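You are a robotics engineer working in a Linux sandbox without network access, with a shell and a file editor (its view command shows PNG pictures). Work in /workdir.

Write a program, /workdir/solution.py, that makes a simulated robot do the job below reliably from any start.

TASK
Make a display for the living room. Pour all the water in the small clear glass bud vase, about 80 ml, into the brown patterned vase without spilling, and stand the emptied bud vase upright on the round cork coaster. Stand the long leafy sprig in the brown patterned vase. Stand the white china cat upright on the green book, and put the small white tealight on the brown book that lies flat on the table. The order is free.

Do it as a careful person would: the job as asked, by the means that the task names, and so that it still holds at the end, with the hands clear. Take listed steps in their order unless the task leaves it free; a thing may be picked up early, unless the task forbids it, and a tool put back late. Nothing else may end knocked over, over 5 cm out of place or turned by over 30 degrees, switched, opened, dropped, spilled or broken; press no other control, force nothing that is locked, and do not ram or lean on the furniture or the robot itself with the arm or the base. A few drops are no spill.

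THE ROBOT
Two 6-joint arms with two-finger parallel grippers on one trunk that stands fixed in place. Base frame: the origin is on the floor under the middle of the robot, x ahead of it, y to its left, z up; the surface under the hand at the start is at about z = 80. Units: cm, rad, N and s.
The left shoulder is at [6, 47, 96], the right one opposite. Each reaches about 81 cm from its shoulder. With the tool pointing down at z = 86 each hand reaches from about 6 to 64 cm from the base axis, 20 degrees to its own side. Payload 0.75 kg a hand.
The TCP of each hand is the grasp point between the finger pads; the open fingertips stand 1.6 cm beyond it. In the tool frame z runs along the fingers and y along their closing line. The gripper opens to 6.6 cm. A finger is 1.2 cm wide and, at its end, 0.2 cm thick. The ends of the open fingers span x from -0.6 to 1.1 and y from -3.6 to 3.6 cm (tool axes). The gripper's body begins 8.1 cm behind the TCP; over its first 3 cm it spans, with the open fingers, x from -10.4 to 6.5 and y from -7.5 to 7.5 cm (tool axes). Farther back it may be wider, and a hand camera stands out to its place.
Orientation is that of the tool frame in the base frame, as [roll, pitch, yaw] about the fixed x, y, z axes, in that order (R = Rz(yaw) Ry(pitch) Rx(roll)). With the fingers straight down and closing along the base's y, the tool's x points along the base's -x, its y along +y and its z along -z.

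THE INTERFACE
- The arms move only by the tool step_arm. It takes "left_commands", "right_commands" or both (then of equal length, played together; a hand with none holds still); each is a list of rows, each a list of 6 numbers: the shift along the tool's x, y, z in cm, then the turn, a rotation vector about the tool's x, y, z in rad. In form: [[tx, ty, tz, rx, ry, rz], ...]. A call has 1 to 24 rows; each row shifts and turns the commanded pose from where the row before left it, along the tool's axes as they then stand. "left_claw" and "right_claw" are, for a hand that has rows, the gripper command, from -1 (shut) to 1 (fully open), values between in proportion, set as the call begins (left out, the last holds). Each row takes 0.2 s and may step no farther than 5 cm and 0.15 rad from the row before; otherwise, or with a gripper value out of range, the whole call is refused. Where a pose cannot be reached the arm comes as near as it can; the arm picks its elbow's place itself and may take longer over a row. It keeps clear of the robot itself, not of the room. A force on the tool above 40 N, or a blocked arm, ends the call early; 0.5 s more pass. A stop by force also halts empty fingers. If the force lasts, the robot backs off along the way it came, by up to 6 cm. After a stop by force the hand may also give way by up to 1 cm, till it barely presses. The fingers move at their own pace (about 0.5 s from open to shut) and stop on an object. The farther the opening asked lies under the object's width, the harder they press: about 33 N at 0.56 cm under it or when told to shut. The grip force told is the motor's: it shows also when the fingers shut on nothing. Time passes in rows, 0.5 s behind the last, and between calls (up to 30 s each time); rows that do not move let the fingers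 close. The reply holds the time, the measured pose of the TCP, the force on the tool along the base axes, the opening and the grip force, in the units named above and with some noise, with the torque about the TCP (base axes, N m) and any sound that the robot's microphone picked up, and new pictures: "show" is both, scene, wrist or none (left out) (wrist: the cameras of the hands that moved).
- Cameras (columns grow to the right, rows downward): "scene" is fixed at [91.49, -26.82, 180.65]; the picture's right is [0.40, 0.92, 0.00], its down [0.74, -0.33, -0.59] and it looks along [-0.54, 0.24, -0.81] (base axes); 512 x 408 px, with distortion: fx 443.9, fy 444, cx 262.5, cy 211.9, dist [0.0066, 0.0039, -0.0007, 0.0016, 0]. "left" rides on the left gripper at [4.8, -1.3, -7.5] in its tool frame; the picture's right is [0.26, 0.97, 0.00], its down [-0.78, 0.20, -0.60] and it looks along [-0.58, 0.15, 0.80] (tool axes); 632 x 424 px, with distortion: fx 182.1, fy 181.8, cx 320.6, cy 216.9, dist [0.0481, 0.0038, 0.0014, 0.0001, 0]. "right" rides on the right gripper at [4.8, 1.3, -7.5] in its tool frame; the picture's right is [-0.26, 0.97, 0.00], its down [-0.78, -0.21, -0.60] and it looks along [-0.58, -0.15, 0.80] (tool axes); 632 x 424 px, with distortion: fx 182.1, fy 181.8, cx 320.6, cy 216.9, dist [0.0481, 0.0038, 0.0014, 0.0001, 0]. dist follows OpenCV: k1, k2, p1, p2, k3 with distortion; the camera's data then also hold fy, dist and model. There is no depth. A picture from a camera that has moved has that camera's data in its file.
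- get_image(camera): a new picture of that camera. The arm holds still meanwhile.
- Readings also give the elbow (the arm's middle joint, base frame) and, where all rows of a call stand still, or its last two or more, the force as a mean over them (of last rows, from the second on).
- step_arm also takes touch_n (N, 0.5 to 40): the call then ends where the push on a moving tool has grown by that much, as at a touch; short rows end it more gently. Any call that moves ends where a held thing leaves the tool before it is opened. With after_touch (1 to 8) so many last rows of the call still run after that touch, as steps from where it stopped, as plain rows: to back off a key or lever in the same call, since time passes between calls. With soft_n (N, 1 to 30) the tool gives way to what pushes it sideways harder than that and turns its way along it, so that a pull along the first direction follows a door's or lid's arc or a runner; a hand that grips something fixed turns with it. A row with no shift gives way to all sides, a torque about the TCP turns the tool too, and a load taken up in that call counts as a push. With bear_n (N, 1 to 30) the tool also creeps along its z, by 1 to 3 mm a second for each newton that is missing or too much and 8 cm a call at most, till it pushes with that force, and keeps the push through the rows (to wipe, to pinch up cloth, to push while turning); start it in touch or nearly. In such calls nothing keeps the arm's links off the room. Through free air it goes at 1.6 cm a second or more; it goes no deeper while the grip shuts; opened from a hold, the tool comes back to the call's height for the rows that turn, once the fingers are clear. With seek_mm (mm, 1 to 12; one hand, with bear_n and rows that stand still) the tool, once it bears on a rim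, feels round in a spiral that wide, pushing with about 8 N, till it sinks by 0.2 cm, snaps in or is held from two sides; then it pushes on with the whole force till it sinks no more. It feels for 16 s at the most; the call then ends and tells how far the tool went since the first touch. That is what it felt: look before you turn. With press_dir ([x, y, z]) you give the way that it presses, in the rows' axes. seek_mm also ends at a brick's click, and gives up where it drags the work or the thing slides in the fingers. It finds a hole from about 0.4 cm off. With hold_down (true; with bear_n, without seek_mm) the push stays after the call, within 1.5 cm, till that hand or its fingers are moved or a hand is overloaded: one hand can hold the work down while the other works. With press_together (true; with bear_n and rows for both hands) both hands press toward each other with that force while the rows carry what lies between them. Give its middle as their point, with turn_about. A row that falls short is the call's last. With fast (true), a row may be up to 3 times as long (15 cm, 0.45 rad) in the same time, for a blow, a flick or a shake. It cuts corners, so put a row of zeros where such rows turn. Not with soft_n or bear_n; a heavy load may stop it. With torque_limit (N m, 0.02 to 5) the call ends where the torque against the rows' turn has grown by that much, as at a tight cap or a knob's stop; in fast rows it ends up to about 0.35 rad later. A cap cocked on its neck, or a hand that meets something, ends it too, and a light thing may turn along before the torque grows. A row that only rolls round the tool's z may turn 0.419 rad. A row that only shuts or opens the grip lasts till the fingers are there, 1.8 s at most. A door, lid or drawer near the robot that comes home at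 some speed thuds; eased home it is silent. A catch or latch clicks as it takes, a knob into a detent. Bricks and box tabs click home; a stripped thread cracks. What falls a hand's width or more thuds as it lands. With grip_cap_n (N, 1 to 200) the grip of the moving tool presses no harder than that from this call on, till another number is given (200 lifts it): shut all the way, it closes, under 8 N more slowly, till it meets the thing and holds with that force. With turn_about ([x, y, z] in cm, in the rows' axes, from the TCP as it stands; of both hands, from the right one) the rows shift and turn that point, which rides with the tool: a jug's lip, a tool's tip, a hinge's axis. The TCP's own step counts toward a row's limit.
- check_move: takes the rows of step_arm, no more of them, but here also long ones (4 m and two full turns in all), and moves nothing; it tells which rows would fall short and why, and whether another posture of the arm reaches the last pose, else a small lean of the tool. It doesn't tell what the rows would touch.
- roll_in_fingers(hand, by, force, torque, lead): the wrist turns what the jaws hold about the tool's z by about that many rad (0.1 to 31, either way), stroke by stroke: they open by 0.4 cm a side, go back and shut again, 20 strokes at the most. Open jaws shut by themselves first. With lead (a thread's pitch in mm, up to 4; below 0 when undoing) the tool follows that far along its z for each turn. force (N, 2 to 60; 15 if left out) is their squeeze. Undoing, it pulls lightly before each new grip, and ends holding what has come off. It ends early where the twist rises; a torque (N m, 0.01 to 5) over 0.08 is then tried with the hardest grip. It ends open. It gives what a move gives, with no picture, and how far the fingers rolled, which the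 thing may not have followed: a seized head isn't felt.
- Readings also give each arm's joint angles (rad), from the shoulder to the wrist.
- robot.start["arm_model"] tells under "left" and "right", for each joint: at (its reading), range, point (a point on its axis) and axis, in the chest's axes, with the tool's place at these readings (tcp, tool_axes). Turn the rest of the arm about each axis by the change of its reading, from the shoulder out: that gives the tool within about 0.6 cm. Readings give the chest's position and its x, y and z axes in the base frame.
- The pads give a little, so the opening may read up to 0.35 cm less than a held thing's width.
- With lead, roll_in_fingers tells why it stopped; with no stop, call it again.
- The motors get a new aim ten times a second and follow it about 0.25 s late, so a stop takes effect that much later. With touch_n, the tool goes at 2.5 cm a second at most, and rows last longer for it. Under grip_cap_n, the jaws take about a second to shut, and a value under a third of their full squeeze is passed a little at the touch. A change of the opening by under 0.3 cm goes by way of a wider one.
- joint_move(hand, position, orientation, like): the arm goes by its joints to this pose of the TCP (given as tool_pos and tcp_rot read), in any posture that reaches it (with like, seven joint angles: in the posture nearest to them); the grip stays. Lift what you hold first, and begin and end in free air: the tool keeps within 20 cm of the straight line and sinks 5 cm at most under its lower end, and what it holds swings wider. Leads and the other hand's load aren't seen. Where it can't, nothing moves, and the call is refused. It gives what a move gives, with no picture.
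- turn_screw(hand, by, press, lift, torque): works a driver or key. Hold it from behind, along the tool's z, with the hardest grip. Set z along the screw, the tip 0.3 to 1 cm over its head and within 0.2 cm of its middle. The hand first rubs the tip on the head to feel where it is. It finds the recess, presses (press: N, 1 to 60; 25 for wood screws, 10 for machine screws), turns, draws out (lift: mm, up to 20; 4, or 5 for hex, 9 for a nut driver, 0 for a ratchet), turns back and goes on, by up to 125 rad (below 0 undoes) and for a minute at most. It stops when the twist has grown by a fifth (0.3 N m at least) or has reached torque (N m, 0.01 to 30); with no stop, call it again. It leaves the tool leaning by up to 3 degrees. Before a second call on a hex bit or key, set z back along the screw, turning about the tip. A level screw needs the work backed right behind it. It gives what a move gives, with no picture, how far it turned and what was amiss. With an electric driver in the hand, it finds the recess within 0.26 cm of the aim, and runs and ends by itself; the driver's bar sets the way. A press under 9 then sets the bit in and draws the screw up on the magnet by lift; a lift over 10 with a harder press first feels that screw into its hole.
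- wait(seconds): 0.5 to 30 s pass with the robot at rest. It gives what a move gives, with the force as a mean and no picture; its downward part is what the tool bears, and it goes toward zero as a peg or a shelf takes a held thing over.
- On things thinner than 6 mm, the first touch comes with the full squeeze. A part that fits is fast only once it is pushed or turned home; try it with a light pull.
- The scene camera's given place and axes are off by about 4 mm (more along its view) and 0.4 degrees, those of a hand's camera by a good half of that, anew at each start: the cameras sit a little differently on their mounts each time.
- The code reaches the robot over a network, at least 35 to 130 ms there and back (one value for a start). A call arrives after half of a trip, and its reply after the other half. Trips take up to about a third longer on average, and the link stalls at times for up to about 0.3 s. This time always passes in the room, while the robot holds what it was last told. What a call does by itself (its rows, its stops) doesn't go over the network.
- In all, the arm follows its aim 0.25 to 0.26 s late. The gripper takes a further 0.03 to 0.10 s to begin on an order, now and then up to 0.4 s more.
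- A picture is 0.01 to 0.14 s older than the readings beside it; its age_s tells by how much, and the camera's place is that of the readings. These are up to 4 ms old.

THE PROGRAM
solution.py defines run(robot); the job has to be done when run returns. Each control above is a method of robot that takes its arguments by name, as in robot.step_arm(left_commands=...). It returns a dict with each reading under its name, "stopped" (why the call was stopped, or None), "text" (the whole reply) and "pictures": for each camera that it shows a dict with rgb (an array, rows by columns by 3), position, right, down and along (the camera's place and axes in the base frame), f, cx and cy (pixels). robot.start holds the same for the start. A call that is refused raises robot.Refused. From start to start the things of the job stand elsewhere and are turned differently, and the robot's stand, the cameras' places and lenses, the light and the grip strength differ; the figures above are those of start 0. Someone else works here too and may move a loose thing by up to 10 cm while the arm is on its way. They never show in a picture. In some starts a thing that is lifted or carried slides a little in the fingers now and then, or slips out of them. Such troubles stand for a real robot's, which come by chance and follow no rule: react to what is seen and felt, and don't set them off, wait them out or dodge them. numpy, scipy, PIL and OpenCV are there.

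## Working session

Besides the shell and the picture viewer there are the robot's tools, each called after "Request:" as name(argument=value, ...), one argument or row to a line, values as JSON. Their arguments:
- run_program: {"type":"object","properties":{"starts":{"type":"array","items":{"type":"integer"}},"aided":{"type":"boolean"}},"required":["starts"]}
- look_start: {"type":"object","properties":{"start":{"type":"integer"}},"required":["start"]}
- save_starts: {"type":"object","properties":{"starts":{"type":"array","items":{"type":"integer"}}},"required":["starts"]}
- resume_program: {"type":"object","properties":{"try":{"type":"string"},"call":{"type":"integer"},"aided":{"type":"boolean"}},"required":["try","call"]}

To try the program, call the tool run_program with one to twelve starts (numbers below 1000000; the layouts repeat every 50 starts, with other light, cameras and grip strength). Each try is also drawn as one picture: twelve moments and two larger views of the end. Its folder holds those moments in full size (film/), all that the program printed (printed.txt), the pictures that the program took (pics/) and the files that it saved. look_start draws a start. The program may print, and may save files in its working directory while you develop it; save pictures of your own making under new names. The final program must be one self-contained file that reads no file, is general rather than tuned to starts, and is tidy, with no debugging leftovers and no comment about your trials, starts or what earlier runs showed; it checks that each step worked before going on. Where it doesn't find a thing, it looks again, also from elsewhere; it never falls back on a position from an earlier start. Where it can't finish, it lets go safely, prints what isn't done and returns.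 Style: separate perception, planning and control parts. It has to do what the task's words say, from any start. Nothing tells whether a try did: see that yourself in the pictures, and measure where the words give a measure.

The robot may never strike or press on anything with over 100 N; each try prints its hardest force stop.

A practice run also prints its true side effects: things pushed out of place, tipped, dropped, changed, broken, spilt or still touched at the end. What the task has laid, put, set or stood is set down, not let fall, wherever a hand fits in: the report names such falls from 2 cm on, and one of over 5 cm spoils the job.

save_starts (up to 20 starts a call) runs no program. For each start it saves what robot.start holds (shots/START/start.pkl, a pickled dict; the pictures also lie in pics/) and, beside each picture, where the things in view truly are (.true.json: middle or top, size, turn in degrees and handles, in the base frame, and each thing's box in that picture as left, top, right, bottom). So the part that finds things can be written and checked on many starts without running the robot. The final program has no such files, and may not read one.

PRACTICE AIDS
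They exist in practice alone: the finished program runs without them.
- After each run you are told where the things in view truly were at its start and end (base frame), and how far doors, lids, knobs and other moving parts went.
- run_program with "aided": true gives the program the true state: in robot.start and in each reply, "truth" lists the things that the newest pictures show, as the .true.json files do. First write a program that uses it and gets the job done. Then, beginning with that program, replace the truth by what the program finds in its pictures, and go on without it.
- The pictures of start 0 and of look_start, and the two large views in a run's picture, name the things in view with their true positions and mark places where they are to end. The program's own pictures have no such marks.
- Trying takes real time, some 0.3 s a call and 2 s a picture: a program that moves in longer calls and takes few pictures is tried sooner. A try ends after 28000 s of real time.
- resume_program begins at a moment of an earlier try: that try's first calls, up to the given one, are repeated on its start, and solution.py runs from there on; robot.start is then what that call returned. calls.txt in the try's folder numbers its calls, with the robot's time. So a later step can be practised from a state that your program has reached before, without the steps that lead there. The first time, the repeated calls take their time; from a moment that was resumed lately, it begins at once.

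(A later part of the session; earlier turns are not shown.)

```bash
cd /workdir && cat src/d_planning.py
```

```text
# =====================================================================================
# Planning: the robot's shape, clearance and paths
# =====================================================================================

# Boxes (x, y and z ranges): in tool axes from the TCP, and in link or forearm axes from the wrist.
HAND_BOXES = [((-3.4, 3.2), (-7.5, 7.5), (-10.6, -7.6)), ((3.0, 6.5), (-2.6, 2.6), (-10.6, -7.0)),
              ((-11.3, -3.0), (-2.4, 2.4), (-14.0, -9.0)), ((-3.2, 3.2), (-3.2, 3.2), (-13.5, -10.6))]
LINK_BOXES = [((-3.6, 2.2), (-3.0, 3.0), (-1.5, 7.0))]
FOREARM_BOXES = [((-2.6, 2.6), (-3.3, 3.3), (-13.0, 1.5)), ((-2.6, 2.6), (-2.6, 2.6), (-32.0, -13.0))]
UPPER_ARM_BOX = ((-3.5, 3.5), (-4.5, 4.5), (-8.0, 33.0))
HAND_POINTS = np.concatenate([box_points(box, 2.4) for box in HAND_BOXES])
LINK_POINTS = np.concatenate([box_points(box, 3.0) for box in LINK_BOXES])
FOREARM_POINTS = np.concatenate([box_points(box, 3.5) for box in FOREARM_BOXES])


def finger_section(z, opening, sign):
    low, high, thickness = (np.interp(-z, -FINGER[:, 0], FINGER[:, k]) for k in (1, 2, 3))
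    return np.array([[x, sign * (opening / 2 + y), z] for x in (low, high) for y in (0.0, thickness)])


def finger_pieces(opening):
    """Both fingers as convex pieces, each given by its corners in tool axes."""
    return [np.concatenate([finger_section(a, opening, sign), finger_section(b, opening, sign)])
            for sign in (-1, 1) for a, b in zip(FINGER[:-1, 0], FINGER[1:, 0])]


def finger_points(opening):
    return np.concatenate([finger_section(z, opening, sign) for sign in (-1, 1) for z in np.linspace(1.6, -7, 8)])


def arm_boxes(chain, q):
    """The arm and the gripper's body as boxes, each with the pose in whose axes it is given."""
    _, wrist, forearm, link, tool = chain.frames(q)
    upper = turn(2, q[0]) @ turn(1, q[1] + 0.1)
    groups = ((HAND_BOXES, wrist + HAND * tool[:, 2], tool), (LINK_BOXES, wrist, link),
              (FOREARM_BOXES, wrist, forearm), ([UPPER_ARM_BOX], chain.shoulder, upper))
    return [(Pose(origin, axes), box) for boxes, origin, axes in groups for box in boxes]


class Column:
    """An upright round obstacle, given by its foot and its radius at a list of heights."""

    def __init__(self, foot, profile):
        self.foot, self.profile = np.array(foot, np.float32), np.array(profile, float)

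    def distance(self, points):
        heights, radii = self.profile.T
        x, y, z = np.moveaxis(points - self.foot, -1, 0)
        beside, above = np.sqrt(x * x + y * y) - np.interp(z, heights, radii), z - heights[-1]
        return np.where((beside > 0) & (above > 0), np.sqrt(beside**2 + above**2), np.maximum(beside, above))


class Block:
    """An obstacle shaped like a box, given in the axes of a pose."""

    def __init__(self, pose, box):
        self.half_size = np.ptp(box, axis=1).astype(np.float32) / 2
        self.middle, self.axes = pose.place(np.mean(box, 1))[0].astype(np.float32), pose.axes.astype(np.float32)

    def distance(self, points):
        x, y, z = np.moveaxis(np.abs((points - self.middle) @ self.axes) - self.half_size, -1, 0)
        return np.maximum(np.maximum(x, y), z)


def block(*box):
    return Block(standing(np.zeros(3)), box)


def obstacle(name, pose):
    """The room that a thing takes up."""
    if name in ROUND and pose.axes[2, 2] > 0.98:
        return Column(pose.position, ROUND[name])
    points = surface(name)
    return Block(pose, np.c_[points.min(0), points.max(0)])


class Group:
    """Several obstacles kept at a further distance; points that are far from all of them are rated quickly."""

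    def __init__(self, blocks, margin):
        self.blocks, self.margin = blocks, margin
        corners = np.array([shape.middle + sign * np.abs(shape.axes) @ shape.half_size
                            for shape in blocks for sign in (-1, 1)])
        self.bounds = block(*np.c_[corners.min(0), corners.max(0)])

    def distance(self, points):
        found = self.bounds.distance(points)
        near = found < 3 + self.margin
        found[near] = np.min([shape.distance(points[near]) for shape in self.blocks], 0)
        return found - self.margin


class Space:
    """What one arm has to keep clear of, with the opening of its fingers and what they hold.

    The fingers and the load may come right down to the `obstacles` named in `touchable`.
    """

    def __init__(self, chain, obstacles, opening, load=(), touchable=()):
        self.chain, self.obstacles, self.touchable = chain, obstacles, touchable
        self.tips = np.concatenate([finger_points(opening), np.reshape(load, (-1, 3))])

    def clearance(self, q):
        """The least distance to any obstacle for each row of joint angles; -inf if out of reach."""
        q = np.reshape(q, (-1, 6))
        least = np.full(len(q), -np.inf)
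        valid = np.flatnonzero(np.isfinite(q).all(1))
        for first in range(0, len(valid), 100):
            rows = valid[first:first + 100]
            _, wrist, forearm, link, tool = self.chain.frames(q[rows])
            tcp = wrist + HAND * tool[..., 2]
            parts = ((self.tips, tcp, tool), (HAND_POINTS, tcp, tool), (LINK_POINTS, wrist, link),
                     (FOREARM_POINTS, wrist, forearm))
            points = np.concatenate([Pose(origin, axes).place(local) for local, origin, axes in parts], 1)
            points = points.astype(np.float32)
            least[rows] = np.min([shape.distance(points[:, len(self.tips) * (name in self.touchable):]).min(1)
                                  for name, shape in self.obstacles.items()], 0)
        return least

    def rate(self, tools, bend, enough=2.0):
        """Joint angles for tool poses, and a cost: 0 is easy and well clear, inf cannot be done."""
        q = self.chain.inverse(*tools, bend)
        clearance = self.clearance(q)
        margin = np.minimum(np.minimum(q - JOINT_LOW, JOINT_HIGH - q).min(-1), np.abs(q[:, 4]) - STRAIGHT_WRIST)
        cost = (np.maximum(0, enough - clearance)**2 + 0.15 * np.abs(q[:, 3]) + 0.03 * np.abs(q[:, 5])
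                + 4 * np.maximum(0, 0.25 - margin) + 3 * np.maximum(0, 0.55 - q[:, 2]))
        return q, np.where((clearance > 0.4) & (margin > 0.04), cost, np.inf)


def travel(chain, a, b):
    """A measure in cm of how far the hand goes between joint angles."""
    change = np.abs(np.asarray(b) - a)
    return np.maximum(norm(chain.forward(b)[0] - chain.forward(a)[0]), (change * [30, 30, 30, 12, 16, 10]).max(-1))


def wrist_corners(a, b):
    """Way points from `a` toward `b` that keep the forearm's twist while the wrist passes through straight."""
    if a[4] * b[4] >= 0:
        return [a]
    shares = np.clip((1.3 * STRAIGHT_WRIST * np.sign([a[4], b[4]]) - a[4]) / (b[4] - a[4]), 0, 1)
    corners = a + shares[:, None] * (b - a)
    corners[:, 3] = a[3] if shares[0] == 0 else b[3] if shares[1] == 1 else corners[:, 3].mean()
    return [a, *corners]


def elbow_corners(a, b):
    """Way points from `a` toward `b` that turn a stretched arm's shoulder and elbow in turn, lifting first."""
    if (b[1] - a[1]) * (b[2] - a[2]) >= 0 or min(a[2], b[2]) >= STRETCHED:
        return [a]
    first, last = a + np.clip((np.minimum([a[2], b[2]], STRETCHED) - a[2]) / (b[2] - a[2]), 0, 1)[:, None] * (b - a)
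    corner = (first + last) / 2
    corner[1:3] = np.minimum(first, last)[1:3]
    return [a, first, corner, last]


def joint_path(chain, points, spacing=1.5):
    """A dense path through joint angles that the robot can follow."""
    for corners in (elbow_corners, wrist_corners):
        points = [q for a, b in zip(points[:-1], points[1:]) for q in corners(a, b)] + [points[-1]]
    return np.concatenate([np.linspace(a, b, 2 + int(travel(chain, a, b) / spacing))
                           for a, b in zip(points[:-1], points[1:])])


def tool_path(chain, tools, bend):
    """Joint angles through a dense list of poses, or None if the arm cannot follow them smoothly."""
    path = chain.inverse(*tools, bend)
    return path if np.abs(np.diff(path, axis=0)).max() < 0.3 else None


def tool_line(chain, q, goal, spacing=0.5):
    """Joint angles along a straight line of the TCP from `q` to a pose, or None."""
    position, axes = chain.forward(q)
    shift, rotation = goal.position - position, to_rotvec(goal.axes @ axes.T)
    share = np.linspace(0, 1, 2 + int(max(norm(shift), 15 * norm(rotation)) / spacing))[:, None]
    return tool_path(chain, Pose(position + share * shift, from_rotvec(share * rotation) @ axes), bend_of(q))


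def plan_transit(space, start, goal, upright=None, wanted=2.5, needed=0.5):
    """A joint path with the best clearance that a search over one or two way points finds, or None.

    `upright` is the axis of a load, in tool axes, that is to be carried level and low.
    """
    chain, rng = space.chain, np.random.default_rng(0)
    ends = space.clearance([start, goal])
    ceiling = chain.forward(np.array([start, goal]))[0][:, 2].max() + 3

    def rate(points, floor):
        path = joint_path(chain, points)
        gone = np.r_[0, np.cumsum(travel(chain, path[:-1], path[1:]))]
        cost = 0.004 * gone[-1]
        if upright is not None:
            positions, axes = chain.forward(path)
            tilts = np.arccos(np.clip((axes @ upright)[:, 2], -1, 1))
            cost += 8 * max(0.0, tilts.max() - max(0.15, tilts[0])) + 0.04 * max(0.0, positions[:, 2].max() - ceiling)
        if -cost <= floor:
            return -np.inf, -np.inf, path
        due = np.minimum(wanted, np.minimum(ends[0] + 0.3 * gone, ends[1] + 0.3 * (gone[-1] - gone)))
        for stride in (5, 1):
            found = space.clearance(path[::stride])
            score = min(0.0, (found - due[::stride]).min()) - cost
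            if score <= floor:
                return -np.inf, -np.inf, path
        return score, (found - np.minimum(due - 0.2, needed)).min(), path

    def way_point(share, spread):
        q = start + share * (goal - start)
        position, axes = chain.forward(q)
        if upright is not None:
            axes = swing(axes @ upright, UP) @ axes
        rise = 12 if upright is None else rng.uniform(0, 12)
        shifted = position + spread * (rng.normal(size=3) * [7, 7, rise / 2] + rise * UP - 6 * heading(q[0]))
        axes = turn(2, chain.outward(shifted) - chain.outward(position) + spread * rng.normal() * 0.3) @ axes
        return chain.inverse(shifted, axes, bend_of(q))

    best = rate([start, goal], -np.inf)
    enough = -0.2 - 0.007 * travel(chain, start, goal)
    for attempt in range(600):
        if best[0] > enough or (attempt > 120 and best[1] >= 0 and best[0] > enough - 0.006 * attempt):
            break
        shares = [rng.uniform(0, 1)] if attempt % 2 else [rng.uniform(0, 0.3), rng.uniform(0.7, 1)]
        vias = [way_point(share, rng.uniform(0.02, 0.4 + min(1.0, attempt / 60))) for share in shares]
        if np.isfinite(vias).all():
            best = max(best, rate([start, *vias, goal], best[0]), key=lambda rated: rated[0])
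    return best[2] if best[1] >= 0 else None
```

```bash
cd /workdir && cat src/d_plans.py
```

```text
# =====================================================================================
# Planning: grasps, places, the pour and viewpoints
# =====================================================================================

@dataclass(frozen=True)
class Handling:
    """How wide the fingers open for a thing, what they read when holding it, from how far they come, its kg."""

    opening: float
    widths: tuple
    standoff: float
    mass: float


HANDLING = {"cat": Handling(6.6, (3.3, 5.0), 5.0, 0.15), "tealight": Handling(6.0, (3.2, 4.1), 5.0, 0.02),
            "bud vase": Handling(5.0, (1.0, 2.5), 7.0, 0.16), "sprig": Handling(2.0, (0.2, 0.9), 4.0, 0.02)}
LIFT = 4.5
UNDER_LEAVES = BARE_STEM - 2.3
POUR_TILTS = degrees(0, 143, 2)
INSERT_STEPS = 45


def pinch(point, axes, pad=PAD):
    """Tool poses that bring a spot between the pads to a point."""
    return Pose(point - axes @ pad, axes)


def withdrawn(name, tools, distance):
    """Tool poses drawn away from a grasp: upward from the cat and the tealight, else backward."""
    return tools.shifted(distance * UP) if name in ("cat", "tealight") else tools.backed(distance)


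def lifted(name, tools):
    """Tool poses with the grasped thing off the table; from the sprig, which lies far out, also drawn back."""
    return tools.backed(4.0).shifted(1.5 * UP) if name == "sprig" else tools.shifted(LIFT * UP)


def grounded(tools, sprig, opening):
    """Tool poses lowered till a fingertip touches what the sprig lies on."""
    corners = np.concatenate([finger_section(1.6, opening, sign) for sign in (-1, 1)])
    return tools.shifted((sprig.position[2] - STEM_HEIGHT - tools.place(corners)[..., 2].min(1))[:, None] * UP)


def nearer(chain, sprig):
    """The level direction across the stem that leads toward the shoulder."""
    across = unit(np.cross(sprig.axes[:, 2], UP))
    return across * np.sign(across @ (chain.shoulder - sprig.position))


def raked(chain, sprig, tool, shares=1.0):
    """Tool poses on the way that swings the cut end of the sprig about its leaves, some 7 cm nearer."""
    lever = norm((tool.position - anchor("sprig", sprig))[:2]) / LEAVES[:, 2].mean()
    shifts = np.multiply.outer(7.0 * lever * np.asarray(shares), nearer(chain, sprig))
    return Pose(tool.position + shifts, np.broadcast_to(tool.axes, shifts.shape + (3,)))


def cat_grasps(chain, cat):
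    """From above on the head, with the jaws on its front and back or on its sides."""
    closing, lean = combinations(degrees(0, 360, 90), degrees(-50, 51, 10))
    axes = cat.axes @ turn(2, closing - np.pi / 2) @ turn(1, np.pi - lean)
    return pinch(cat.place(CAT_HEAD + [0, 0, 0.2])[0], axes, PAD * [1, 0, 0]), 0.6 * lean**2 + 0.2 * np.cos(closing)**2


def tealight_grasps(chain, tealight):
    yaw, pitch, roll = combinations(degrees(-90, 91, 10), degrees(35, 91, 5), [0, np.pi])
    axes = tool_axes(chain.outward(tealight.position) + yaw, pitch, roll)
    return pinch(tealight.position + 0.9 * UP, axes, [0.37, 0, 0.9]), np.pi / 2 - pitch + 0.3 * np.abs(yaw)


def bud_grasps(chain, bud):
    """From the side, low on the neck."""
    yaw, pitch = combinations(degrees(-70, 71, 10), degrees(15, 51, 5))
    axes = tool_axes(chain.outward(bud.position) + yaw, pitch)
    return pinch(bud.position + 10.2 * UP, axes, PAD * [1, 0, 0]), 1.5 * np.abs(pitch - 0.4) + 0.3 * np.abs(yaw)


def stem_grasps(chain, sprig, distances=(UNDER_LEAVES,), leans=degrees(-10, 56, 5), tips=degrees(-20, 21, 5)):
    """At these distances from the stem's end, with the jaws level enough for both to come down beside it."""
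    along, lean, tip, flip = combinations(distances, leans, tips, [0, np.pi])
    axes = turn(2, bearing(-sprig.axes[:, 2])) @ turn(0, tip) @ turn(1, np.pi - lean) @ turn(2, flip)
    tools = pinch(sprig.position + along[:, None] * sprig.axes[:, 2], axes, [0.37, 0, 1.4])
    return grounded(tools, sprig, 2 * STEM_RADIUS), 10 * tip**2 + (lean - leans.mean())**2


def stem_end_grasps(chain, sprig):
    return stem_grasps(chain, sprig, (2.5, 4.5), degrees(-45, 21, 5), degrees(-15, 16, 5))


def rake_poses(chain, sprig):
    """With the tips of the shut fingers on the table just beyond the stem."""
    along, yaw, pitch = combinations([2.0, 3.5, UNDER_LEAVES], degrees(-50, 51, 5), degrees(40, 81, 2.5))
    axes, inward = tool_axes(chain.outward(sprig.position) + yaw, pitch), nearer(chain, sprig)
    tools = pinch(sprig.place(along[:, None] * UP) - 1.4 * inward, axes, [0.37, 0, 1.6])
    slant = np.arctan2(-axes[..., 2] @ inward, -axes[:, 2, 2])
    return grounded(tools, sprig, 0.0), 2 * slant**2 + 0.5 * yaw**2 + 0.1 * along


def offered_stem_grasps(chain, sprig):
    """Just under the leaves of a sprig that the other hand holds out."""
    lean, tip, side, flip = combinations(degrees(0, 41, 10), degrees(-40, 41, 10), [0, np.pi], [0, np.pi])
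    axes = sprig.axes @ turn(2, side + tip + np.pi / 2) @ turn(1, np.pi / 2 + lean) @ turn(2, flip)
    return pinch(sprig.place(UNDER_LEAVES * UP)[0], axes, [0.37, 0, 0.6]), 2 * tip**2 + lean**2


GRASPS = {"cat": cat_grasps, "tealight": tealight_grasps, "bud vase": bud_grasps, "sprig": stem_grasps}


def upright_rests(feet):
    """Poses that stand a thing on any of these feet, turned any way."""
    feet, yaws = np.atleast_2d(feet), degrees(0, 360, 10)
    return standing(np.repeat(feet, len(yaws), 0), np.tile(yaws, len(feet)))


def pour_path(mouth, held, tool_heading, way):
    """Tool poses that tip the bud vase through POUR_TILTS over a vase's mouth.

    It turns about the level line along `tool_heading`, to one side or the other.
    """
    tilt = POUR_TILTS[:, None]
    keys = np.array([[0, 11, 1.5], [30, 7, 2.8], [55, 2.6, 2.7], [64, 1.7, 2.2], [76, 1.0, 1.3], [90, 0.8, 0.9],
                     [142, 0.2, 0.8]])
    short, above = (np.interp(tilt, np.radians(keys[:, 0]), keys[:, k]) for k in (1, 2))
    axis = way * heading(np.array(tool_heading))
    toward = np.cross(axis, UP)
    upright = swing(held.axes[:, 2], UP)
    axes = from_rotvec(tilt * axis) @ turn(2, tool_heading - bearing(upright[:, 2])) @ upright
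    lip = mouth + above * UP - short * toward - BUD[-1, 1] * (np.cos(tilt) * toward - np.sin(tilt) * UP)
    return pinch(lip, axes, held.place(BUD[-1, 0] * UP)[0])


def insert_path(mouth, held, tool_heading, lean):
    """Tool poses that lower the sprig's cut end down the middle of a vase, righting the sprig on the way."""
    depth = min(VASE_DEPTH - 0.4, held.inverse().place(PAD + [0, 0, 1])[0, 2] - 0.6)
    below = np.linspace(-4.0, depth, INSERT_STEPS)
    tilt = np.minimum(lean, np.arctan2(0.9, np.maximum(below, 0)))
    forward = turn(2, tool_heading - bearing(held.axes[2]))
    axes = from_rotvec(-tilt[:, None] * heading(np.array(tool_heading + np.pi / 2))) @ forward
    return Pose(mouth - below[:, None] * UP, axes) * held.inverse()


@dataclass
class Plan:
    """The joint angles in free air from which an action starts, and what was chosen for it."""

    cost: float
    side: str
    start: np.ndarray
    choice: object = None


def cheapest(plans):
    return min((plan for plan in plans if plan is not None and np.isfinite(plan.cost)),
               key=lambda plan: plan.cost, default=None)


class Planner:
    """Chooses actions from what the world holds and from where the arms stand.

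    A `use` is one of the methods that plan what a hand does with a load: given the side, the
    load and the bend of the wrist, it gives a plan or None. A planner that looks `ahead` takes
    it that the other arm will have made room.
    """

    def __init__(self, arms, world, ahead=False):
        self.arms, self.world, self.ahead = arms, world, ahead

    def space(self, side, opening, load=None, touchable=(), floor=TABLE, other_joints=None):
        world, other = self.world, self.arms[OTHER[side]]
        obstacles = {name: obstacle(name, pose) for name, pose in world.things.items()
                     if load is None or name != load.name}
        obstacles["table"] = block((20, 130), (-100, 100), (0, floor if world.things else TABLE + VASE[-1, 0]))
        obstacles["far side"] = block((76, 130), (-100, 100), (0, 110))
        obstacles["stand"] = block((-20, 20), (-60, 60), (0, 83.5))
        obstacles["shoulder"] = Column(at_height(NOMINAL[side].shoulder, TABLE), [(0, 9), (12, 8), (20, 6)])
        if world.planted:
            obstacles["leaves"] = Column(world.top_of("vase"), [(0, 3), (3, 6), (SPRIG_LENGTH - VASE_DEPTH + 1, 7)])
        if other_joints is not None or not self.ahead:
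            q = other.joints if other_joints is None else other_joints
            tool, reach = Pose(*other.chain.forward(q)), other.opening / 2
            boxes = arm_boxes(other.chain, q) + [(tool, ((-2, 2.5), (-reach - 2, reach + 2), (-8, 1.6)))]
            obstacles["other arm"] = Group([Block(*box) for box in boxes], 1.0)
            if other.side in world.loads:
                held = world.loads[other.side]
                obstacles[held.name] = obstacle(held.name, tool * held.pose)
        points = () if load is None else load.pose.place(surface(load.name))
        return Space(self.arms[side].chain, obstacles, opening, points, touchable)

    def carrying(self, side, load, **options):
        return self.space(side, np.mean(HANDLING[load.name].widths), load, **options)

    def detour(self, side, q):
        return 0.015 * travel(self.arms[side].chain, self.arms[side].joints, np.nan_to_num(q))

    def transit(self, side, goal):
        """A joint path to a goal that stays above whatever small things may lie on the table."""
        arm, load = self.arms[side], self.world.loads.get(side)
        upright = None if load is None or load.name == "sprig" else load.pose.axes[:, 2]
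        return plan_transit(self.space(side, arm.opening, load, floor=TABLE + BOOK[2]), arm.joints, goal, upright)

    def rate_grasps(self, side, name, thing, grasps, **options):
        """The candidate grasps that the arm can reach, the best first, as plans that choose a load."""
        handling, plans = HANDLING[name], []
        tools, costs = grasps(self.arms[side].chain, thing)
        space = self.space(side, handling.opening, touchable=("table", name) + tuple(
            support for support in GOALS.values() if thing.position[2] > TABLE + 0.5), **options)
        for bend in (1.0, -1.0):
            total = costs + space.rate(tools, bend)[1]
            good = np.flatnonzero(np.isfinite(total))
            if len(good):
                starts, more = space.rate(withdrawn(name, tools[good], handling.standoff), bend, 1.0)
                more = more + space.rate(lifted(name, tools[good]), bend, 1.0)[1]
                plans += [Plan(total[k] + 0.3 * extra, side, start, Load(name, tools[k].inverse() * thing, thing))
                          for k, start, extra in zip(good, starts, more) if np.isfinite(extra)]
        return sorted(plans, key=lambda plan: plan.cost)

    def useful(self, plans, use, enough=4, most=50):
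        """The best of some grasps, counting in what can be done with the load afterwards."""
        found, later = [], Planner(self.arms, self.world, ahead=True)
        for plan in plans[:most // 2] + plans[most // 2::1 + len(plans) // most * 2]:
            then = use(later, plan.side, plan.choice, bend_of(plan.start))
            if then is not None:
                found.append(replace(plan, cost=plan.cost + 0.7 * then.cost))
                if len(found) == enough:
                    break
        return cheapest(found)

    def grasp(self, name, use, grasps, sides=SIDES):
        thing = self.world.pose_of(name, {side: arm.joints for side, arm in self.arms.items()})
        return cheapest(self.useful(self.rate_grasps(side, name, thing, grasps), use) for side in sides)

    def placement(self, side, load, bend, rests, costs=0.0):
        """Choose one of some poses in which the load could be set down."""
        touchable = ("table",) + tuple(support for support in GOALS.values() if rests.position[0, 2] > TABLE + 0.5)
        space = self.space(side, HANDLING[load.name].opening, load, touchable)
        tools = rests * load.pose.inverse()
        rise = max(3.0, TABLE + LIFT - rests.position[0, 2])
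        starts, above = space.rate(tools.shifted(rise * UP), bend)
        leaving = space.chain.inverse(*withdrawn(load.name, tools, HANDLING[load.name].standoff), bend)
        costs = costs + space.rate(tools, bend)[1] + 0.3 * above + self.detour(side, starts)
        best = np.where(np.isfinite(leaving).all(1), costs, np.inf).argmin()
        return cheapest([Plan(costs[best], side, starts[best], rests[best])])

    def to_goal(self, side, load, bend):
        return self.placement(side, load, bend, upright_rests(self.world.top_of(GOALS[load.name])))

    def to_origin(self, side, load, bend):
        rests = load.origin[None] if load.name == "sprig" else upright_rests(load.origin.position)
        return self.placement(side, load, bend, rests)

    def to_middle(self, side, load, bend):
        """Set the load down where the table is bare, both arms reach well and nothing stands close."""
        spots = self.world.bare
        gaps = [obstacle(name, pose).distance(spots + UP) for name, pose in self.world.things.items() if name != load.name]
        costs = (0.2 * np.max([norm(spots - chain.shoulder) for chain in NOMINAL.values()], 0)
                 + 0.3 * np.maximum(0, 12 - norm(spots - self.world.things["vase"].position)))
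        costs = np.where((np.min(gaps, 0) > 5) & (norm(spots - load.origin.position) > 6), costs, np.inf)
        best = np.argsort(costs)[:20]
        rests = upright_rests(spots[best])
        return self.placement(side, load, bend, rests, np.repeat(costs[best], len(rests.position) // len(best)))

    def pour_joints(self, side, load, bend, choice):
        """The joint path of a pour and how well it clears everything, or None."""
        path = tool_path(self.arms[side].chain, pour_path(self.world.top_of("vase"), load.pose, *choice), bend)
        if path is None:
            return None, 0.0
        close, clear = (self.carrying(side, load, touchable=names).clearance(path[::3]).min() for names in ((), ("vase",)))
        return (path if close > 0.2 and clear > 0.8 else None), clear

    def pour(self, side, load, bend):
        plans, outward = [], self.arms[side].chain.outward(self.world.top_of("vase"))
        for choice in zip(*combinations(outward + degrees(-70, 71, 10), [1, -1])):
            path, clear = self.pour_joints(side, load, bend, choice)
            if path is not None:
                steps = np.abs(np.diff(path, axis=0))
                margin = np.minimum(path - JOINT_LOW, JOINT_HIGH - path).min()
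                cost = (max(0, 2.5 - clear)**2 + 0.1 * steps.sum() + 3 * steps.max() + 4 * max(0, 0.25 - margin)
                        + 3 * max(0, 0.5 - np.abs(path[:, 4]).min()) + 2 * max(0, STRETCHED - path[:, 2].min()))
                plans.append(Plan(cost + 0.5 * self.detour(side, path[0]), side, path[0], choice))
        return cheapest(plans)

    def pour_and_place(self, side, load, bend):
        plan = self.pour(side, load, bend)
        if plan is None:
            return None
        then = self.to_goal(side, load, bend) if "coaster" in self.world.things else None
        return replace(plan, cost=plan.cost + (5.0 if then is None else then.cost))

    def insertion(self, side, load, bend):
        mouth, space = self.world.top_of("vase"), self.carrying(side, load, touchable=("vase", "table"))
        plans = []
        for choice in zip(*combinations(space.chain.outward(mouth) + degrees(-75, 76, 15), degrees(0, 31, 10))):
            tools = insert_path(mouth, load.pose, *choice)
            path = tool_path(space.chain, tools, bend)
            if path is not None and tool_line(space.chain, path[-1], tools[-1].backed(6.0)) is not None:
                cost = space.rate(tools[::11], bend)[1].max() + 3 * max(0, STRETCHED - path[:, 2].min()) + choice[1]
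                plans.append(Plan(cost + 0.5 * self.detour(side, path[0]), side, path[0], choice))
        return cheapest(plans)

    def offer(self, side, load, bend):
        """Hold the sprig out level, so that the other hand can take it and stand it in the vase."""
        x, y, z, yaw, roll = combinations([32, 39, 46], [2, 8, 14], [101, 106], degrees(-30, 31, 30), degrees(-40, 41, 20))
        axes = turn(2, INWARD[side] * np.pi / 2 + yaw) @ turn(1, np.pi / 2) @ turn(2, roll + np.pi / 2)
        if (load.origin.axes[2, 1] > 0) != (axes[:, 2, 1].mean() > 0):
            axes = axes @ turn(2, np.pi)
        poses = Pose(np.c_[x, -INWARD[side] * y, z], axes)
        starts, costs = self.carrying(side, load).rate(poses * load.pose.inverse(), bend, 4.0)
        costs = costs + 0.3 * self.detour(side, starts)
        for k in np.argsort(costs)[:6]:
            if np.isfinite(costs[k]):
                takes = self.rate_grasps(OTHER[side], "sprig", poses[k], offered_stem_grasps, other_joints=starts[k])
                if takes and takes[0].cost < 3:
                    return Plan(costs[k] + takes[0].cost, side, starts[k])
        return None

    def raking(self, side, load, bend):
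        """Draw the fingertips over the table toward the shoulder, and the stem with them."""
        space, tool = self.space(side, 0.0, touchable=("table", "sprig")), load.origin * load.pose.inverse()
        path, costs = space.rate(raked(space.chain, load.origin, tool, np.linspace(0, 1, 5)), bend)
        return cheapest([Plan(costs.max() + 2 * max(0, STRETCHED - path[0, 2]), side, path[0])])

    def viewpoint(self, side, target, distance, pitch, yaw=0.0):
        """Joint angles that aim the hand's camera at a target, about from this distance and direction."""
        arm = self.arms[side]
        far, down, turned = combinations(distance * np.array([0.8, 1, 1.2]), pitch + degrees(-20, 21, 10),
                                         yaw + degrees(-30, 31, 10))
        axes = tool_axes(arm.chain.outward(target) + turned, down)
        tools = pinch(target - far[:, None] * axes[..., 2], axes, HAND_CAMERA)
        wish = 3 * np.abs(far / distance - 1) + 2 * np.abs(down - pitch) + 2 * np.abs(turned - yaw)
        space = self.space(side, FULL_OPENING, floor=TABLE + BUD[-1, 0])
        plans = []
        for bend in (1.0, -1.0):
            starts, costs = space.rate(tools, bend, 3.0)
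            costs = costs + wish + 0.3 * self.detour(side, starts) + 3 * np.maximum(0, STRETCHED - np.nan_to_num(starts[:, 2]))
            plans.append(Plan(costs.min(), side, starts[costs.argmin()]))
        return cheapest(plans)

    def posture(self, side, x, y, z, pitch, roll, yaw):
        """Joint angles for a pose that is mirrored between the arms; its angles are in degrees."""
        position, sign = np.array([x, -INWARD[side] * y, z], float), INWARD[side]
        axes = tool_axes(NOMINAL[side].outward(position) + sign * np.radians(yaw), np.radians(pitch), sign * np.radians(roll))
        options = [NOMINAL[side].inverse(position, axes, bend) for bend in (1.0, -1.0)]
        return min(options, key=lambda q: np.nan_to_num(abs(q[3]), nan=np.inf))
```

```bash
cd /workdir && cat src/e_control.py
```

```text
# =====================================================================================
# Control: the arms
# =====================================================================================

class Interrupted(Trouble):
    """The robot ended a move early: it met something, or lost what it held."""


class Arm:
    """Moves one arm along paths of joint readings, making up for its sag and friction."""

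    LEVERS = np.array([50, 50, 40, 15, 20, 5])

    def __init__(self, rig, side):
        self.rig, self.side = rig, side
        self.nominal = NOMINAL[side]
        self.aim = self.wanted = None
        self.direction, self.trim = np.zeros(6), np.zeros(6)
        self.payload = 0.0

    @property
    def chain(self):
        return self.rig.calibration.chains[self.side]

    @property
    def joints(self):
        return from_reading(self.side, self.rig.readings[self.side + "_joint angles"])

    @property
    def pose(self):
        return Pose(*self.chain.forward(self.joints))

    @property
    def opening(self):
        return self.rig.readings[self.side + "_opening"]

    def lag(self, q):
        """How far each joint sags under the arm's weight, and how far friction lets it trail."""
        elbow, wrist, _, _, tool = self.nominal.frames(q)
        ahead = heading(q[0])
        masses = ((0.45 * elbow + 0.55 * wrist, 0.32), (0.15 * elbow + 0.85 * wrist, 0.41),
                  (wrist + tool @ [-1.3, 0, 9.6], 0.82), (wrist + HAND * tool[:, 2], self.payload))
        on_elbow = sum(0.0981 * mass * (centre - elbow) @ ahead for centre, mass in masses)
        on_shoulder = on_elbow + 0.0981 * (1.95 + self.payload) * (elbow - self.nominal.shoulder) @ ahead
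        sag = [0, 0.19 * on_shoulder, 0.1 * on_elbow, 0, 0, 0]
        friction = [0.15, 0.5 + 0.09 * abs(on_shoulder), 0.45, 0.18, 0.25, 0.17]
        return np.radians(sag), np.radians(friction)

    def lean(self, step):
        """Note which way each joint has to be pushed against its friction."""
        self.direction = np.clip(self.direction + step / 0.001, -1, 1)
        if self.wanted[2] < STRETCHED and self.direction[1] * self.direction[2] < 0:
            self.direction[1 if 2 * abs(step[1]) < abs(step[2]) else 2] = 0

    def aim_for(self, q):
        """The joint command that should bring the arm from its last wanted angles to `q`."""
        self.lean(q - self.wanted)
        self.wanted = q
        sag, friction = self.lag(q)
        return q - sag + self.direction * friction + self.trim

    def command(self, aim):
        """Go to a joint command close by, so that the robot's commanded pose is a known one again."""
        position, axes = self.nominal.forward(aim)
        reply = self.rig.call("joint_move", hand=self.side, position=position.tolist(), like=to_reading(self.side, aim),
                              orientation=Rotation.from_matrix(axes).as_euler("xyz").tolist())
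        if reply["stopped"]:
            raise Interrupted(f"the {self.side} arm was stopped: {reply['stopped']}")
        self.aim = aim

    def anchor(self):
        """After a stop, start anew from where the arm stands."""
        if self.aim is None:
            self.wanted, self.direction, self.trim = self.joints, np.zeros(6), np.zeros(6)
            self.command(self.aim_for(self.wanted))

    def step(self, aims, **options):
        """Step through joint commands; tell why the robot stopped short, if it did."""
        rows = []
        for aim in aims:
            (start, start_axes), (end, end_axes) = self.nominal.forward(self.aim), self.nominal.forward(aim)
            pieces = 1 + int(max(norm(end - start) / 4.8, norm(to_rotvec(start_axes.T @ end_axes)) / 0.145))
            for q in np.linspace(self.aim, aim, pieces + 1)[1:]:
                end, end_axes = self.nominal.forward(q)
                rows.append(np.r_[start_axes.T @ (end - start), to_rotvec(start_axes.T @ end_axes)].tolist())
                start, start_axes = end, end_axes
            self.aim = aim
        for first in range(0, len(rows), 24):
            reply = self.rig.call("step_arm", **{self.side + "_commands": rows[first:first + 24]}, **options)
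            if reply["stopped"] or "out of reach" in reply["text"]:
                return reply["stopped"] or "out of reach"
        return "it has strayed from its path" if np.abs(self.joints - self.aim).max() > 0.25 else None

    def send(self, aims, **options):
        """Step through joint commands, going on after a stop that a stretched arm or a straight wrist accounts for."""
        aims = np.array(aims)
        for _ in range(3):
            stop = self.step(aims, **options)
            if stop is None:
                return
            self.aim = None
            aims = aims[travel(self.nominal, aims, self.joints).argmin():]
            if "out of reach" in stop and abs(self.joints[4]) < STRAIGHT_WRIST:
                aims = aims[np.argmax(np.r_[np.abs(aims[:-1, 4]) > STRAIGHT_WRIST, True]):]
            elif "force" not in stop or min(q[2] for q in self.rig.joints.values()) > STRETCHED:
                break
            self.command(aims[0])
        self.aim = None
        raise Interrupted(f"the {self.side} arm was stopped: {stop}")

    def follow(self, path, speed=16.0):
        """Go along a joint path, starting and stopping each call gently; `speed` is in cm a second."""
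        self.anchor()
        path = np.concatenate([[self.wanted], path[1:]])
        gone = np.r_[0, np.cumsum(travel(self.nominal, path[:-1], path[1:]) + 1e-9)]
        rows = gone[-1] / (0.2 * speed)
        calls = 1 + int(rows / 21)
        count = int(rows / calls) + 3
        pace = np.minimum(np.minimum(np.arange(count), np.arange(count)[::-1]) + 0.6, 3)
        for call in range(calls):
            marks = (call + np.cumsum(pace) / pace.sum()) / calls * gone[-1]
            steps = np.stack([np.interp(marks, gone, column) for column in path.T], 1)
            self.send([self.aim_for(q) for q in steps])

    def slide(self, goal, speed=6.0):
        """Move the TCP along a straight line to a pose."""
        self.anchor()
        path = tool_line(self.chain, self.wanted, goal)
        if path is None:
            raise Trouble(f"the {self.side} arm cannot follow a straight line")
        self.follow(path, speed)

    def retrace(self, path, speed):
        """Go back to the start of a path from wherever the arm is on it."""
        nearest = travel(self.nominal, path, self.joints).argmin()
        self.follow(np.concatenate([[self.joints], path[nearest::-1]]), speed)

    def settle(self, tolerance=0.15, tries=2):
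        """Work off what is left of the error at the end of a path."""
        for _ in range(tries):
            error = self.wanted - self.joints
            off = np.abs(error * self.LEVERS) > tolerance
            if not off.any():
                break
            self.lean(off * error)
            self.trim = np.clip(self.trim + 0.6 * off * error, -0.015, 0.015)
            self.send([self.aim_for(self.wanted)])

    def grip(self, opening, rows=4, **options):
        self.anchor()
        claw = float(np.clip(2 * opening / FULL_OPENING - 1, -1, 1))
        self.send([self.aim] * rows, **{self.side + "_claw": claw}, **options)


class Rig:
    """The link to the robot: its latest readings, its arms and its calibrated cameras."""

    def __init__(self, robot):
        self.robot = robot
        self.readings = dict(robot.start)
        self.calibration = Calibration()
        self.arms = {side: Arm(self, side) for side in SIDES}

    @property
    def joints(self):
        return {side: arm.joints for side, arm in self.arms.items()}

    def call(self, name, **arguments):
        try:
            reply = getattr(self.robot, name)(**arguments)
        except self.robot.Refused as refusal:
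            raise Trouble(f"the robot refused {name}: {refusal}") from refusal
        self.readings.update(reply)
        if reply.get("stopped"):
            for arm in self.arms.values():
                arm.aim = None
        return reply

    def look(self, source):
        picture = self.call("get_image", camera=source)["pictures"][source]
        return self.calibration.correct(View(source, picture, self.readings))
```

```bash
cd /workdir && cat src/f_job.py
```

```text
# =====================================================================================
# Control: the job
# =====================================================================================

# Poses of the right hand, mirrored for the left: x, distance from the middle, z, pitch, roll and yaw.
PARK = (22, 36, 120, 55, 0, 10)
SURVEY = [(50, 19, 108, 85, -100, 30), (26, 44, 114, 30, -110, 60), (25, 38, 107, 55, -20, -10),
          (48, 48, 112, 40, 120, 60), (32, 0, 118, 30, 140, 60), (43, -4, 109, 25, 120, 40),
          (29, 12, 112, 20, 140, -60), (27, -1, 113, 45, 30, -70)]
SECOND_SURVEY = [(44, 30, 110, 75, 90, 20), (36, 12, 112, 60, -60, 0), (30, 24, 110, 40, 0, 30), (42, 5, 114, 55, 70, 10)]
CAMERAS = ("scene",) + SIDES
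TRIES = 4
SEARCHES = 2


class Job:
    """Carries out the steps of the display, checking each and trying again where one fails."""

    def __init__(self, robot):
        self.rig = Rig(robot)
        self.arms = self.rig.arms
        self.world = World(self.rig.calibration)
        self.planner = Planner(self.arms, self.world)
        self.poured = False
        self.searches = dict.fromkeys(FOUND, SEARCHES)

    # ---- moving and looking ----

    def go(self, side, goal):
        """Move through free air to some joint angles."""
        arm, load = self.arms[side], self.world.loads.get(side)
        if travel(arm.chain, arm.joints, goal) < 0.8 and load is None:
            return
        path = self.planner.transit(side, goal)
        if path is None:
            raise Trouble(f"there is no clear way for the {side} arm")
        arm.follow(path, 22 if load is None else 10)
        self.check_grip(side)

    def check_grip(self, side):
        load = self.world.loads.get(side)
        if load is not None and not self.holds(side, load.name):
            raise Trouble(f"the {load.name} has slipped out of the fingers")

    def holds(self, side, name):
        low, high = HANDLING[name].widths
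        return low < self.arms[side].opening < high

    def park(self, sides=SIDES):
        """Draw the empty ones of these hands back."""
        for side in sides:
            if side not in self.world.loads:
                self.open_hand(side, FULL_OPENING)
                self.go(side, self.planner.posture(side, *PARK))

    def open_hand(self, side, opening):
        if abs(self.arms[side].opening - opening) > 0.3:
            self.arms[side].grip(opening)

    def watch(self, side, target, distance=38.0, pitch=0.8, yaw=0.0):
        """Aim an empty hand's camera at a target; tell whether that could be done."""
        plan = None if side in self.world.loads else self.planner.viewpoint(side, target, distance, pitch, yaw)
        if plan is None or self.planner.transit(side, plan.start) is None:
            return False
        self.go(side, plan.start)
        return True

    def make_room(self, side, make_plan):
        """A plan that an arm has a clear way to, with the other hand drawn back if that takes it; else None."""
        for crowded in (False, True):
            if crowded:
                self.park([OTHER[side]])
            plan = make_plan()
            if plan is not None and self.planner.transit(plan.side, plan.start) is not None:
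                return plan
        return None

    def look(self):
        return [self.rig.look(camera) for camera in CAMERAS]

    def observe(self, *focus):
        """Take new pictures; tell by how far any thing is off from where it was believed to be."""
        shift = self.world.observe(self.look(), focus)
        return np.inf if self.world.missing.intersection(focus) else shift

    def survey(self):
        """Photograph the table from many sides, calibrate arms and cameras on that, and find the things."""
        self.park()
        views = self.look()
        for poses in (SURVEY, SECOND_SURVEY):
            for side in SIDES:
                for pose in poses:
                    try:
                        self.go(side, self.planner.posture(side, *pose))
                    except Interrupted:
                        continue
                    views.append(self.rig.look(side))
                self.park()
            if self.rig.calibration.fit(views):
                self.world.learn(views)
                return
        raise Trouble("the pictures of the table do not agree with each other")

    def find(self, name):
        """Make sure that a resting thing's place is known, looking from more and more places if it is missing."""
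        world = self.world
        if name not in world.missing or world.holder(name):
            return
        targets = [(np.array([45.0, y, TABLE]), np.inf) for y in (0.0, -25.0, 25.0)]
        if name in world.things:
            if world.search(name, self.look(), NEARBY):
                return
            targets.insert(0, (world.things[name].place(surface(name)).mean(0), 1.5 * NEARBY))
        for side in SIDES:
            if side not in world.loads:
                self.back_off(side)
        views = []
        for target, reach in targets if self.searches[name] else []:
            for side in SIDES:
                for yaw in (-0.5, 0.5):
                    if self.watch(side, target, 30.0, 1.0, yaw):
                        views.append(self.rig.look(side))
                self.park()
            if world.search(name, views + self.look(), reach):
                return
        self.searches[name] = max(0, self.searches[name] - 1)
        raise Trouble(f"the {name} is nowhere to be seen")

    def back_off(self, side):
        """Take a low hand straight back and up, as far as it has room."""
        arm = self.arms[side]
        if arm.pose.position[2] > TABLE + 25:
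            return
        space = self.planner.space(side, arm.opening, self.world.loads.get(side), ("table",))
        goals = [arm.pose.backed(back).shifted(up * UP) for back, up in ((5, 7), (0, 7), (6, 2), (3, 3), (0, 3))]
        paths = [tool_line(arm.chain, arm.joints, goal) for goal in goals]
        paths = [path for path in paths if path is not None]
        if paths:
            arm.follow(max(paths, key=lambda path: np.minimum(space.clearance(path[2::3]), 1.5).mean()), 8)

    # ---- picking up and setting down ----

    def take(self, name, use):
        """Get a thing into a hand that can `use` it, with the other hand's help if need be; tell which hand."""
        if self.world.holder(name):
            return self.world.holder(name)
        for _ in range(3):
            self.find(name)
            if self.planner.grasp(name, use, GRASPS[name]) is not None:
                return self.pick(name, use, GRASPS[name])
            if name != "sprig":
                self.set_down(self.pick(name, Planner.to_middle, GRASPS[name]), Planner.to_middle)
            elif self.planner.grasp(name, Planner.offer, stem_end_grasps) is not None:
                return self.hand_over(self.pick(name, Planner.offer, stem_end_grasps), use)
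            else:
                self.rake()
            self.park()
        raise Trouble(f"the {name} could not be brought within reach")

    def hand_over(self, helper, use):
        """Pass the sprig, held at its end, to the other hand; tell which that is."""
        self.park()
        self.line_up(helper, Planner.offer, ["sprig"], np.inf)
        return self.pick("sprig", use, offered_stem_grasps, [OTHER[helper]])

    def rake(self):
        """Draw the stem of a sprig that lies too far out nearer, with the tips of the shut fingers."""
        arm = self.choose_arm("sprig", Planner.raking, rake_poses)
        grasp = self.approach(arm, "sprig", Planner.raking, rake_poses, 0.0)
        tool = self.tool_for(grasp).shifted(-0.5 * UP)
        arm.slide(tool, 4)
        arm.slide(raked(arm.chain, self.world.things["sprig"], tool), 4)
        arm.slide(lifted("sprig", arm.pose))
        self.observe("sprig")

    def choose_arm(self, name, use, grasps, sides=SIDES):
        """The arm that has the best grasp on a thing; the other one is set to watch it."""
        plan = self.planner.grasp(name, use, grasps, sides)
        if plan is None:
            raise Trouble(f"no grasp on the {name} is within reach")
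        self.watch(OTHER[plan.side], self.tool_for(plan.choice).position)
        return self.arms[plan.side]

    def tool_for(self, grasp):
        return self.world.pose_of(grasp.name, self.rig.joints) * grasp.pose.inverse()

    def approach(self, arm, name, use, grasps, opening):
        """Bring a hand to where a grasp starts, following the thing if it moves meanwhile; give that grasp."""
        for _ in range(5):
            self.find(name)
            plan = self.make_room(arm.side, lambda: self.planner.grasp(name, use, grasps, [arm.side]))
            if plan is None:
                raise Trouble(f"no grasp on the {name} is within reach")
            self.open_hand(arm.side, opening)
            self.go(arm.side, plan.start)
            if self.observe(name) <= 1.2:
                return plan.choice
        raise Trouble(f"the pictures of the {name} do not settle")

    def pick(self, name, use, grasps, sides=SIDES):
        """Grasp and lift a thing, trying again if the fingers miss it; tell which hand holds it."""
        arm, offered = self.choose_arm(name, use, grasps, sides), self.world.holder(name) is not None
        opening = HANDLING[name].opening + 2.0 * offered
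        for misses in range(3):
            grasp = self.approach(arm, name, use, grasps, opening)
            if self.reach_for(arm, grasp, 0.4 * (1 + misses) if name == "sprig" and not offered else 0.0):
                self.lift(arm, grasp)
                return arm.side
            self.open_hand(arm.side, opening)
            arm.slide(withdrawn(name, arm.pose, HANDLING[name].standoff))
            self.observe(name)
        raise Trouble(f"the {name} could not be grasped")

    def reach_for(self, arm, grasp, press):
        """Put the fingers round a thing and, if it is still there, shut them; tell whether they hold it."""
        arm.slide(withdrawn(grasp.name, self.tool_for(grasp), 1.3))
        arm.settle()
        if self.observe(grasp.name) > 1.0:
            return False
        arm.slide(self.tool_for(grasp).shifted(-press * UP), 3)
        arm.grip(0, rows=6)
        return self.holds(arm.side, grasp.name)

    def lift(self, arm, load):
        """Take a grasped thing off what it rests on, or out of the other hand."""
        world, name = self.world, load.name
        helper = world.holder(name)
        pose = arm.pose.inverse() * world.pose_of(name, self.rig.joints)
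        centred = replace(pose, position=pose.position + (load.pose.position - pose.position) * [0, 1, 0])
        origin = world.things.pop(name) if helper is None else world.loads[helper].origin
        world.loads[arm.side] = Load(name, load.pose if name == "sprig" else centred, origin)
        arm.payload = HANDLING[name].mass
        if helper is None:
            arm.slide(lifted(name, arm.pose), 4)
        else:
            self.let_go(helper)
            self.park()
        self.check_grip(arm.side)

    def line_up(self, side, use, focus, tolerance):
        """Carry the load to where its `use` starts, again and again until new pictures show no change."""
        load = self.world.loads[side]
        for _ in range(6):
            for name in focus:
                self.find(name)
            plan = self.make_room(side, lambda: use(self.planner, side, load, bend_of(self.arms[side].joints)))
            if plan is None:
                raise Trouble(f"the {side} hand cannot go on with the {load.name} as it holds it")
            self.go(side, plan.start)
            if self.observe(*focus) <= tolerance:
                return plan
        raise Trouble(f"the pictures of the {' and the '.join(focus)} do not settle")

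    def set_down(self, side, use, *support):
        """Lower the load onto where it is to rest, with a last look just above that, and let it go."""
        arm, load = self.arms[side], self.world.loads[side]
        for _ in range(2):
            rest = self.line_up(side, use, [load.name, *support], 1.5).choice
            arm.slide((rest * load.pose.inverse()).shifted(0.8 * UP), 4)
            arm.settle()
            if self.observe(load.name, *support) < 1.2:
                break
        arm.slide((rest * load.pose.inverse()).shifted(-0.3 * UP), 2)
        self.check_grip(side)
        self.world.things[load.name] = rest
        self.let_go(side)
        self.observe(load.name)

    def let_go(self, side):
        """Open the fingers gently and draw them away."""
        arm, name = self.arms[side], self.world.loads.pop(side).name
        arm.payload = 0.0
        arm.grip(arm.opening + 0.6)
        arm.grip(max(HANDLING[name].opening, 3.0))
        for distance in (9.0 if name == "sprig" else 7.0, 6.0):
            path = tool_line(arm.chain, arm.wanted, withdrawn(name, arm.pose, distance).shifted(0.5 * UP))
            if path is not None:
                arm.follow(path, 6)
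                return
        self.back_off(side)

    # ---- the steps ----

    def move(self, name):
        """Put a thing on the book or coaster where it belongs, unless it is found there."""
        self.find(GOALS[name])
        self.find(name)
        if not self.world.at_goal(name):
            self.set_down(self.take(name, Planner.to_goal), Planner.to_goal, GOALS[name])

    def empty_bud_vase(self):
        if not self.poured:
            self.pour()
        self.move("bud vase")

    def pour(self):
        """Empty the bud vase into the vase; it stays in the hand."""
        self.find("vase")
        side, focus = self.take("bud vase", Planner.pour_and_place), ("bud vase", "vase")
        arm, drained = self.arms[side], 0
        for _ in range(4):
            self.watch(OTHER[side], self.world.top_of("vase"), 32.0, 0.55)
            drained += self.tip(arm, self.line_up(side, Planner.pour, focus, 1.0).choice)
            views = self.look()
            self.world.observe(views, focus)
            self.poured = drained > (self.world.water_line(views) > WATER_LINE)
            if self.poured:
                return
        raise Trouble("the bud vase could not be lined up with the vase")

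    def tip(self, arm, choice):
        """Tip the bud vase short of spilling, correct the aim, pour and right it; tell whether it was poured."""
        def joints():
            return self.planner.pour_joints(arm.side, self.world.loads[arm.side], bend_of(arm.joints), choice)[0]

        path = joints()
        if path is None:
            return False
        aiming, brink = np.searchsorted(POUR_TILTS, np.radians([61, 73]))
        try:
            arm.follow(path[:aiming + 1], 10)
            for _ in range(3):
                arm.settle()
                shift, corrected = self.observe("bud vase", "vase"), joints()
                if shift > 3.0 or corrected is None:
                    return False
                path = corrected
                if shift < 0.8:
                    break
                arm.follow(path[aiming - 1:aiming + 1], 4)
            arm.follow(path[aiming:brink + 1], 4)
            arm.settle()
            arm.follow(path[brink:], 2.5)
            self.rig.call("wait", seconds=5)
            self.check_grip(arm.side)
            return True
        finally:
            arm.retrace(path, 8)

    def plant(self):
        """Stand the sprig in the vase."""
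        world = self.world
        self.find("vase")
        side = self.take("sprig", Planner.insertion)
        arm, load, entered = self.arms[side], world.loads[side], INSERT_STEPS // 3
        for attempt in range(3):
            self.watch(OTHER[side], world.top_of("vase") + 3 * UP, 32.0, 0.55, 0.4 * attempt)
            choice = self.line_up(side, Planner.insertion, ("sprig", "vase"), 0.7).choice
            path = tool_path(arm.chain, insert_path(world.top_of("vase"), load.pose, *choice), bend_of(arm.joints))
            if path is None:
                continue
            arm.follow(path[:6], 4)
            arm.settle()
            arm.follow(path[5:entered + 1], 4)
            if self.observe("sprig") < 1.8:
                arm.follow(path[entered:], 5)
                self.check_grip(side)
                world.planted = True
                self.let_go(side)
                return
            arm.retrace(path, 5)
        raise Trouble("the sprig's stem does not go into the vase")

    # ---- the whole ----

    def review(self):
        """With the hands drawn back, check every thing and look for those that are not where they should be."""
        world = self.world
        self.park()
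        views = self.look()
        world.observe(views, ())
        if world.planted and world.leaves_over_vase(views) > LEAVES_SEEN:
            world.things.pop("sprig", None)
            world.missing.discard("sprig")
        elif world.planted:
            world.missing.add("sprig")
            world.planted = not self.attempt(self.find, "sprig")
        for name in FOUND:
            if name in world.things and not (name == "sprig" and world.planted):
                self.attempt(self.find, name)

    def recover(self):
        """After a trouble: put back what is still held, draw the hands away and find what was lost."""
        world = self.world
        for side, load in list(world.loads.items()):
            if self.holds(side, load.name):
                self.back_off(side)
                self.set_down(side, Planner.to_origin)
            else:
                world.drop(side, self.rig.joints)
                self.arms[side].payload = 0.0
                self.open_hand(side, HANDLING[load.name].opening)
        for side in SIDES:
            self.back_off(side)
        self.review()

    def attempt(self, action, *arguments):
        """Run an action; tell whether it came through without trouble."""
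        try:
            action(*arguments)
            return True
        except Trouble as trouble:
            print(f"Trouble: {trouble}.")
            return False

    def undone(self):
        """The steps that are not done, by their description."""
        world = self.world
        steps = {"stand the cat on the green book": (world.at_goal("cat"), self.move, "cat"),
                 "put the tealight on the brown book": (world.at_goal("tealight"), self.move, "tealight"),
                 "empty the bud vase into the vase and stand it on the coaster":
                     (self.poured and world.at_goal("bud vase"), self.empty_bud_vase),
                 "stand the sprig in the vase": (world.planted, self.plant)}
        return {text: step for text, (done, *step) in steps.items() if not done}

    def work(self):
        """Take the first step that is not done, till all are done and reviewed or have used up their tries."""
        tries, reviewed = dict.fromkeys(self.undone(), TRIES), True
        while True:
            text = next((text for text in self.undone() if tries[text]), None)
            if text is None and reviewed:
                return
            if text is None:
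                step, reviewed = [self.review], True
            else:
                step, reviewed = self.undone()[text], False
                tries[text] -= 1
            if not (self.attempt(*step) and self.attempt(self.park)) and not self.attempt(self.recover):
                self.attempt(self.recover)

    def finish(self):
        """Leave with empty hands: whatever is still held is lowered onto the table first."""
        for side, load in list(self.world.loads.items()):
            arm = self.arms[side]
            lowest = (arm.pose * load.pose).place(surface(load.name))[:, 2].min()
            self.attempt(arm.slide, arm.pose.shifted((TABLE - lowest) * UP), 3)
            self.attempt(self.let_go, side)
        self.attempt(self.park)


def run(robot):
    job = Job(robot)
    if job.attempt(job.survey) or job.attempt(job.survey):
        job.attempt(job.work)
    job.finish()
    for text in job.undone():
        print(f"Not done: {text}.")
    for name in job.world.missing:
        print(f"Not seen at the end: the {name}.")
```

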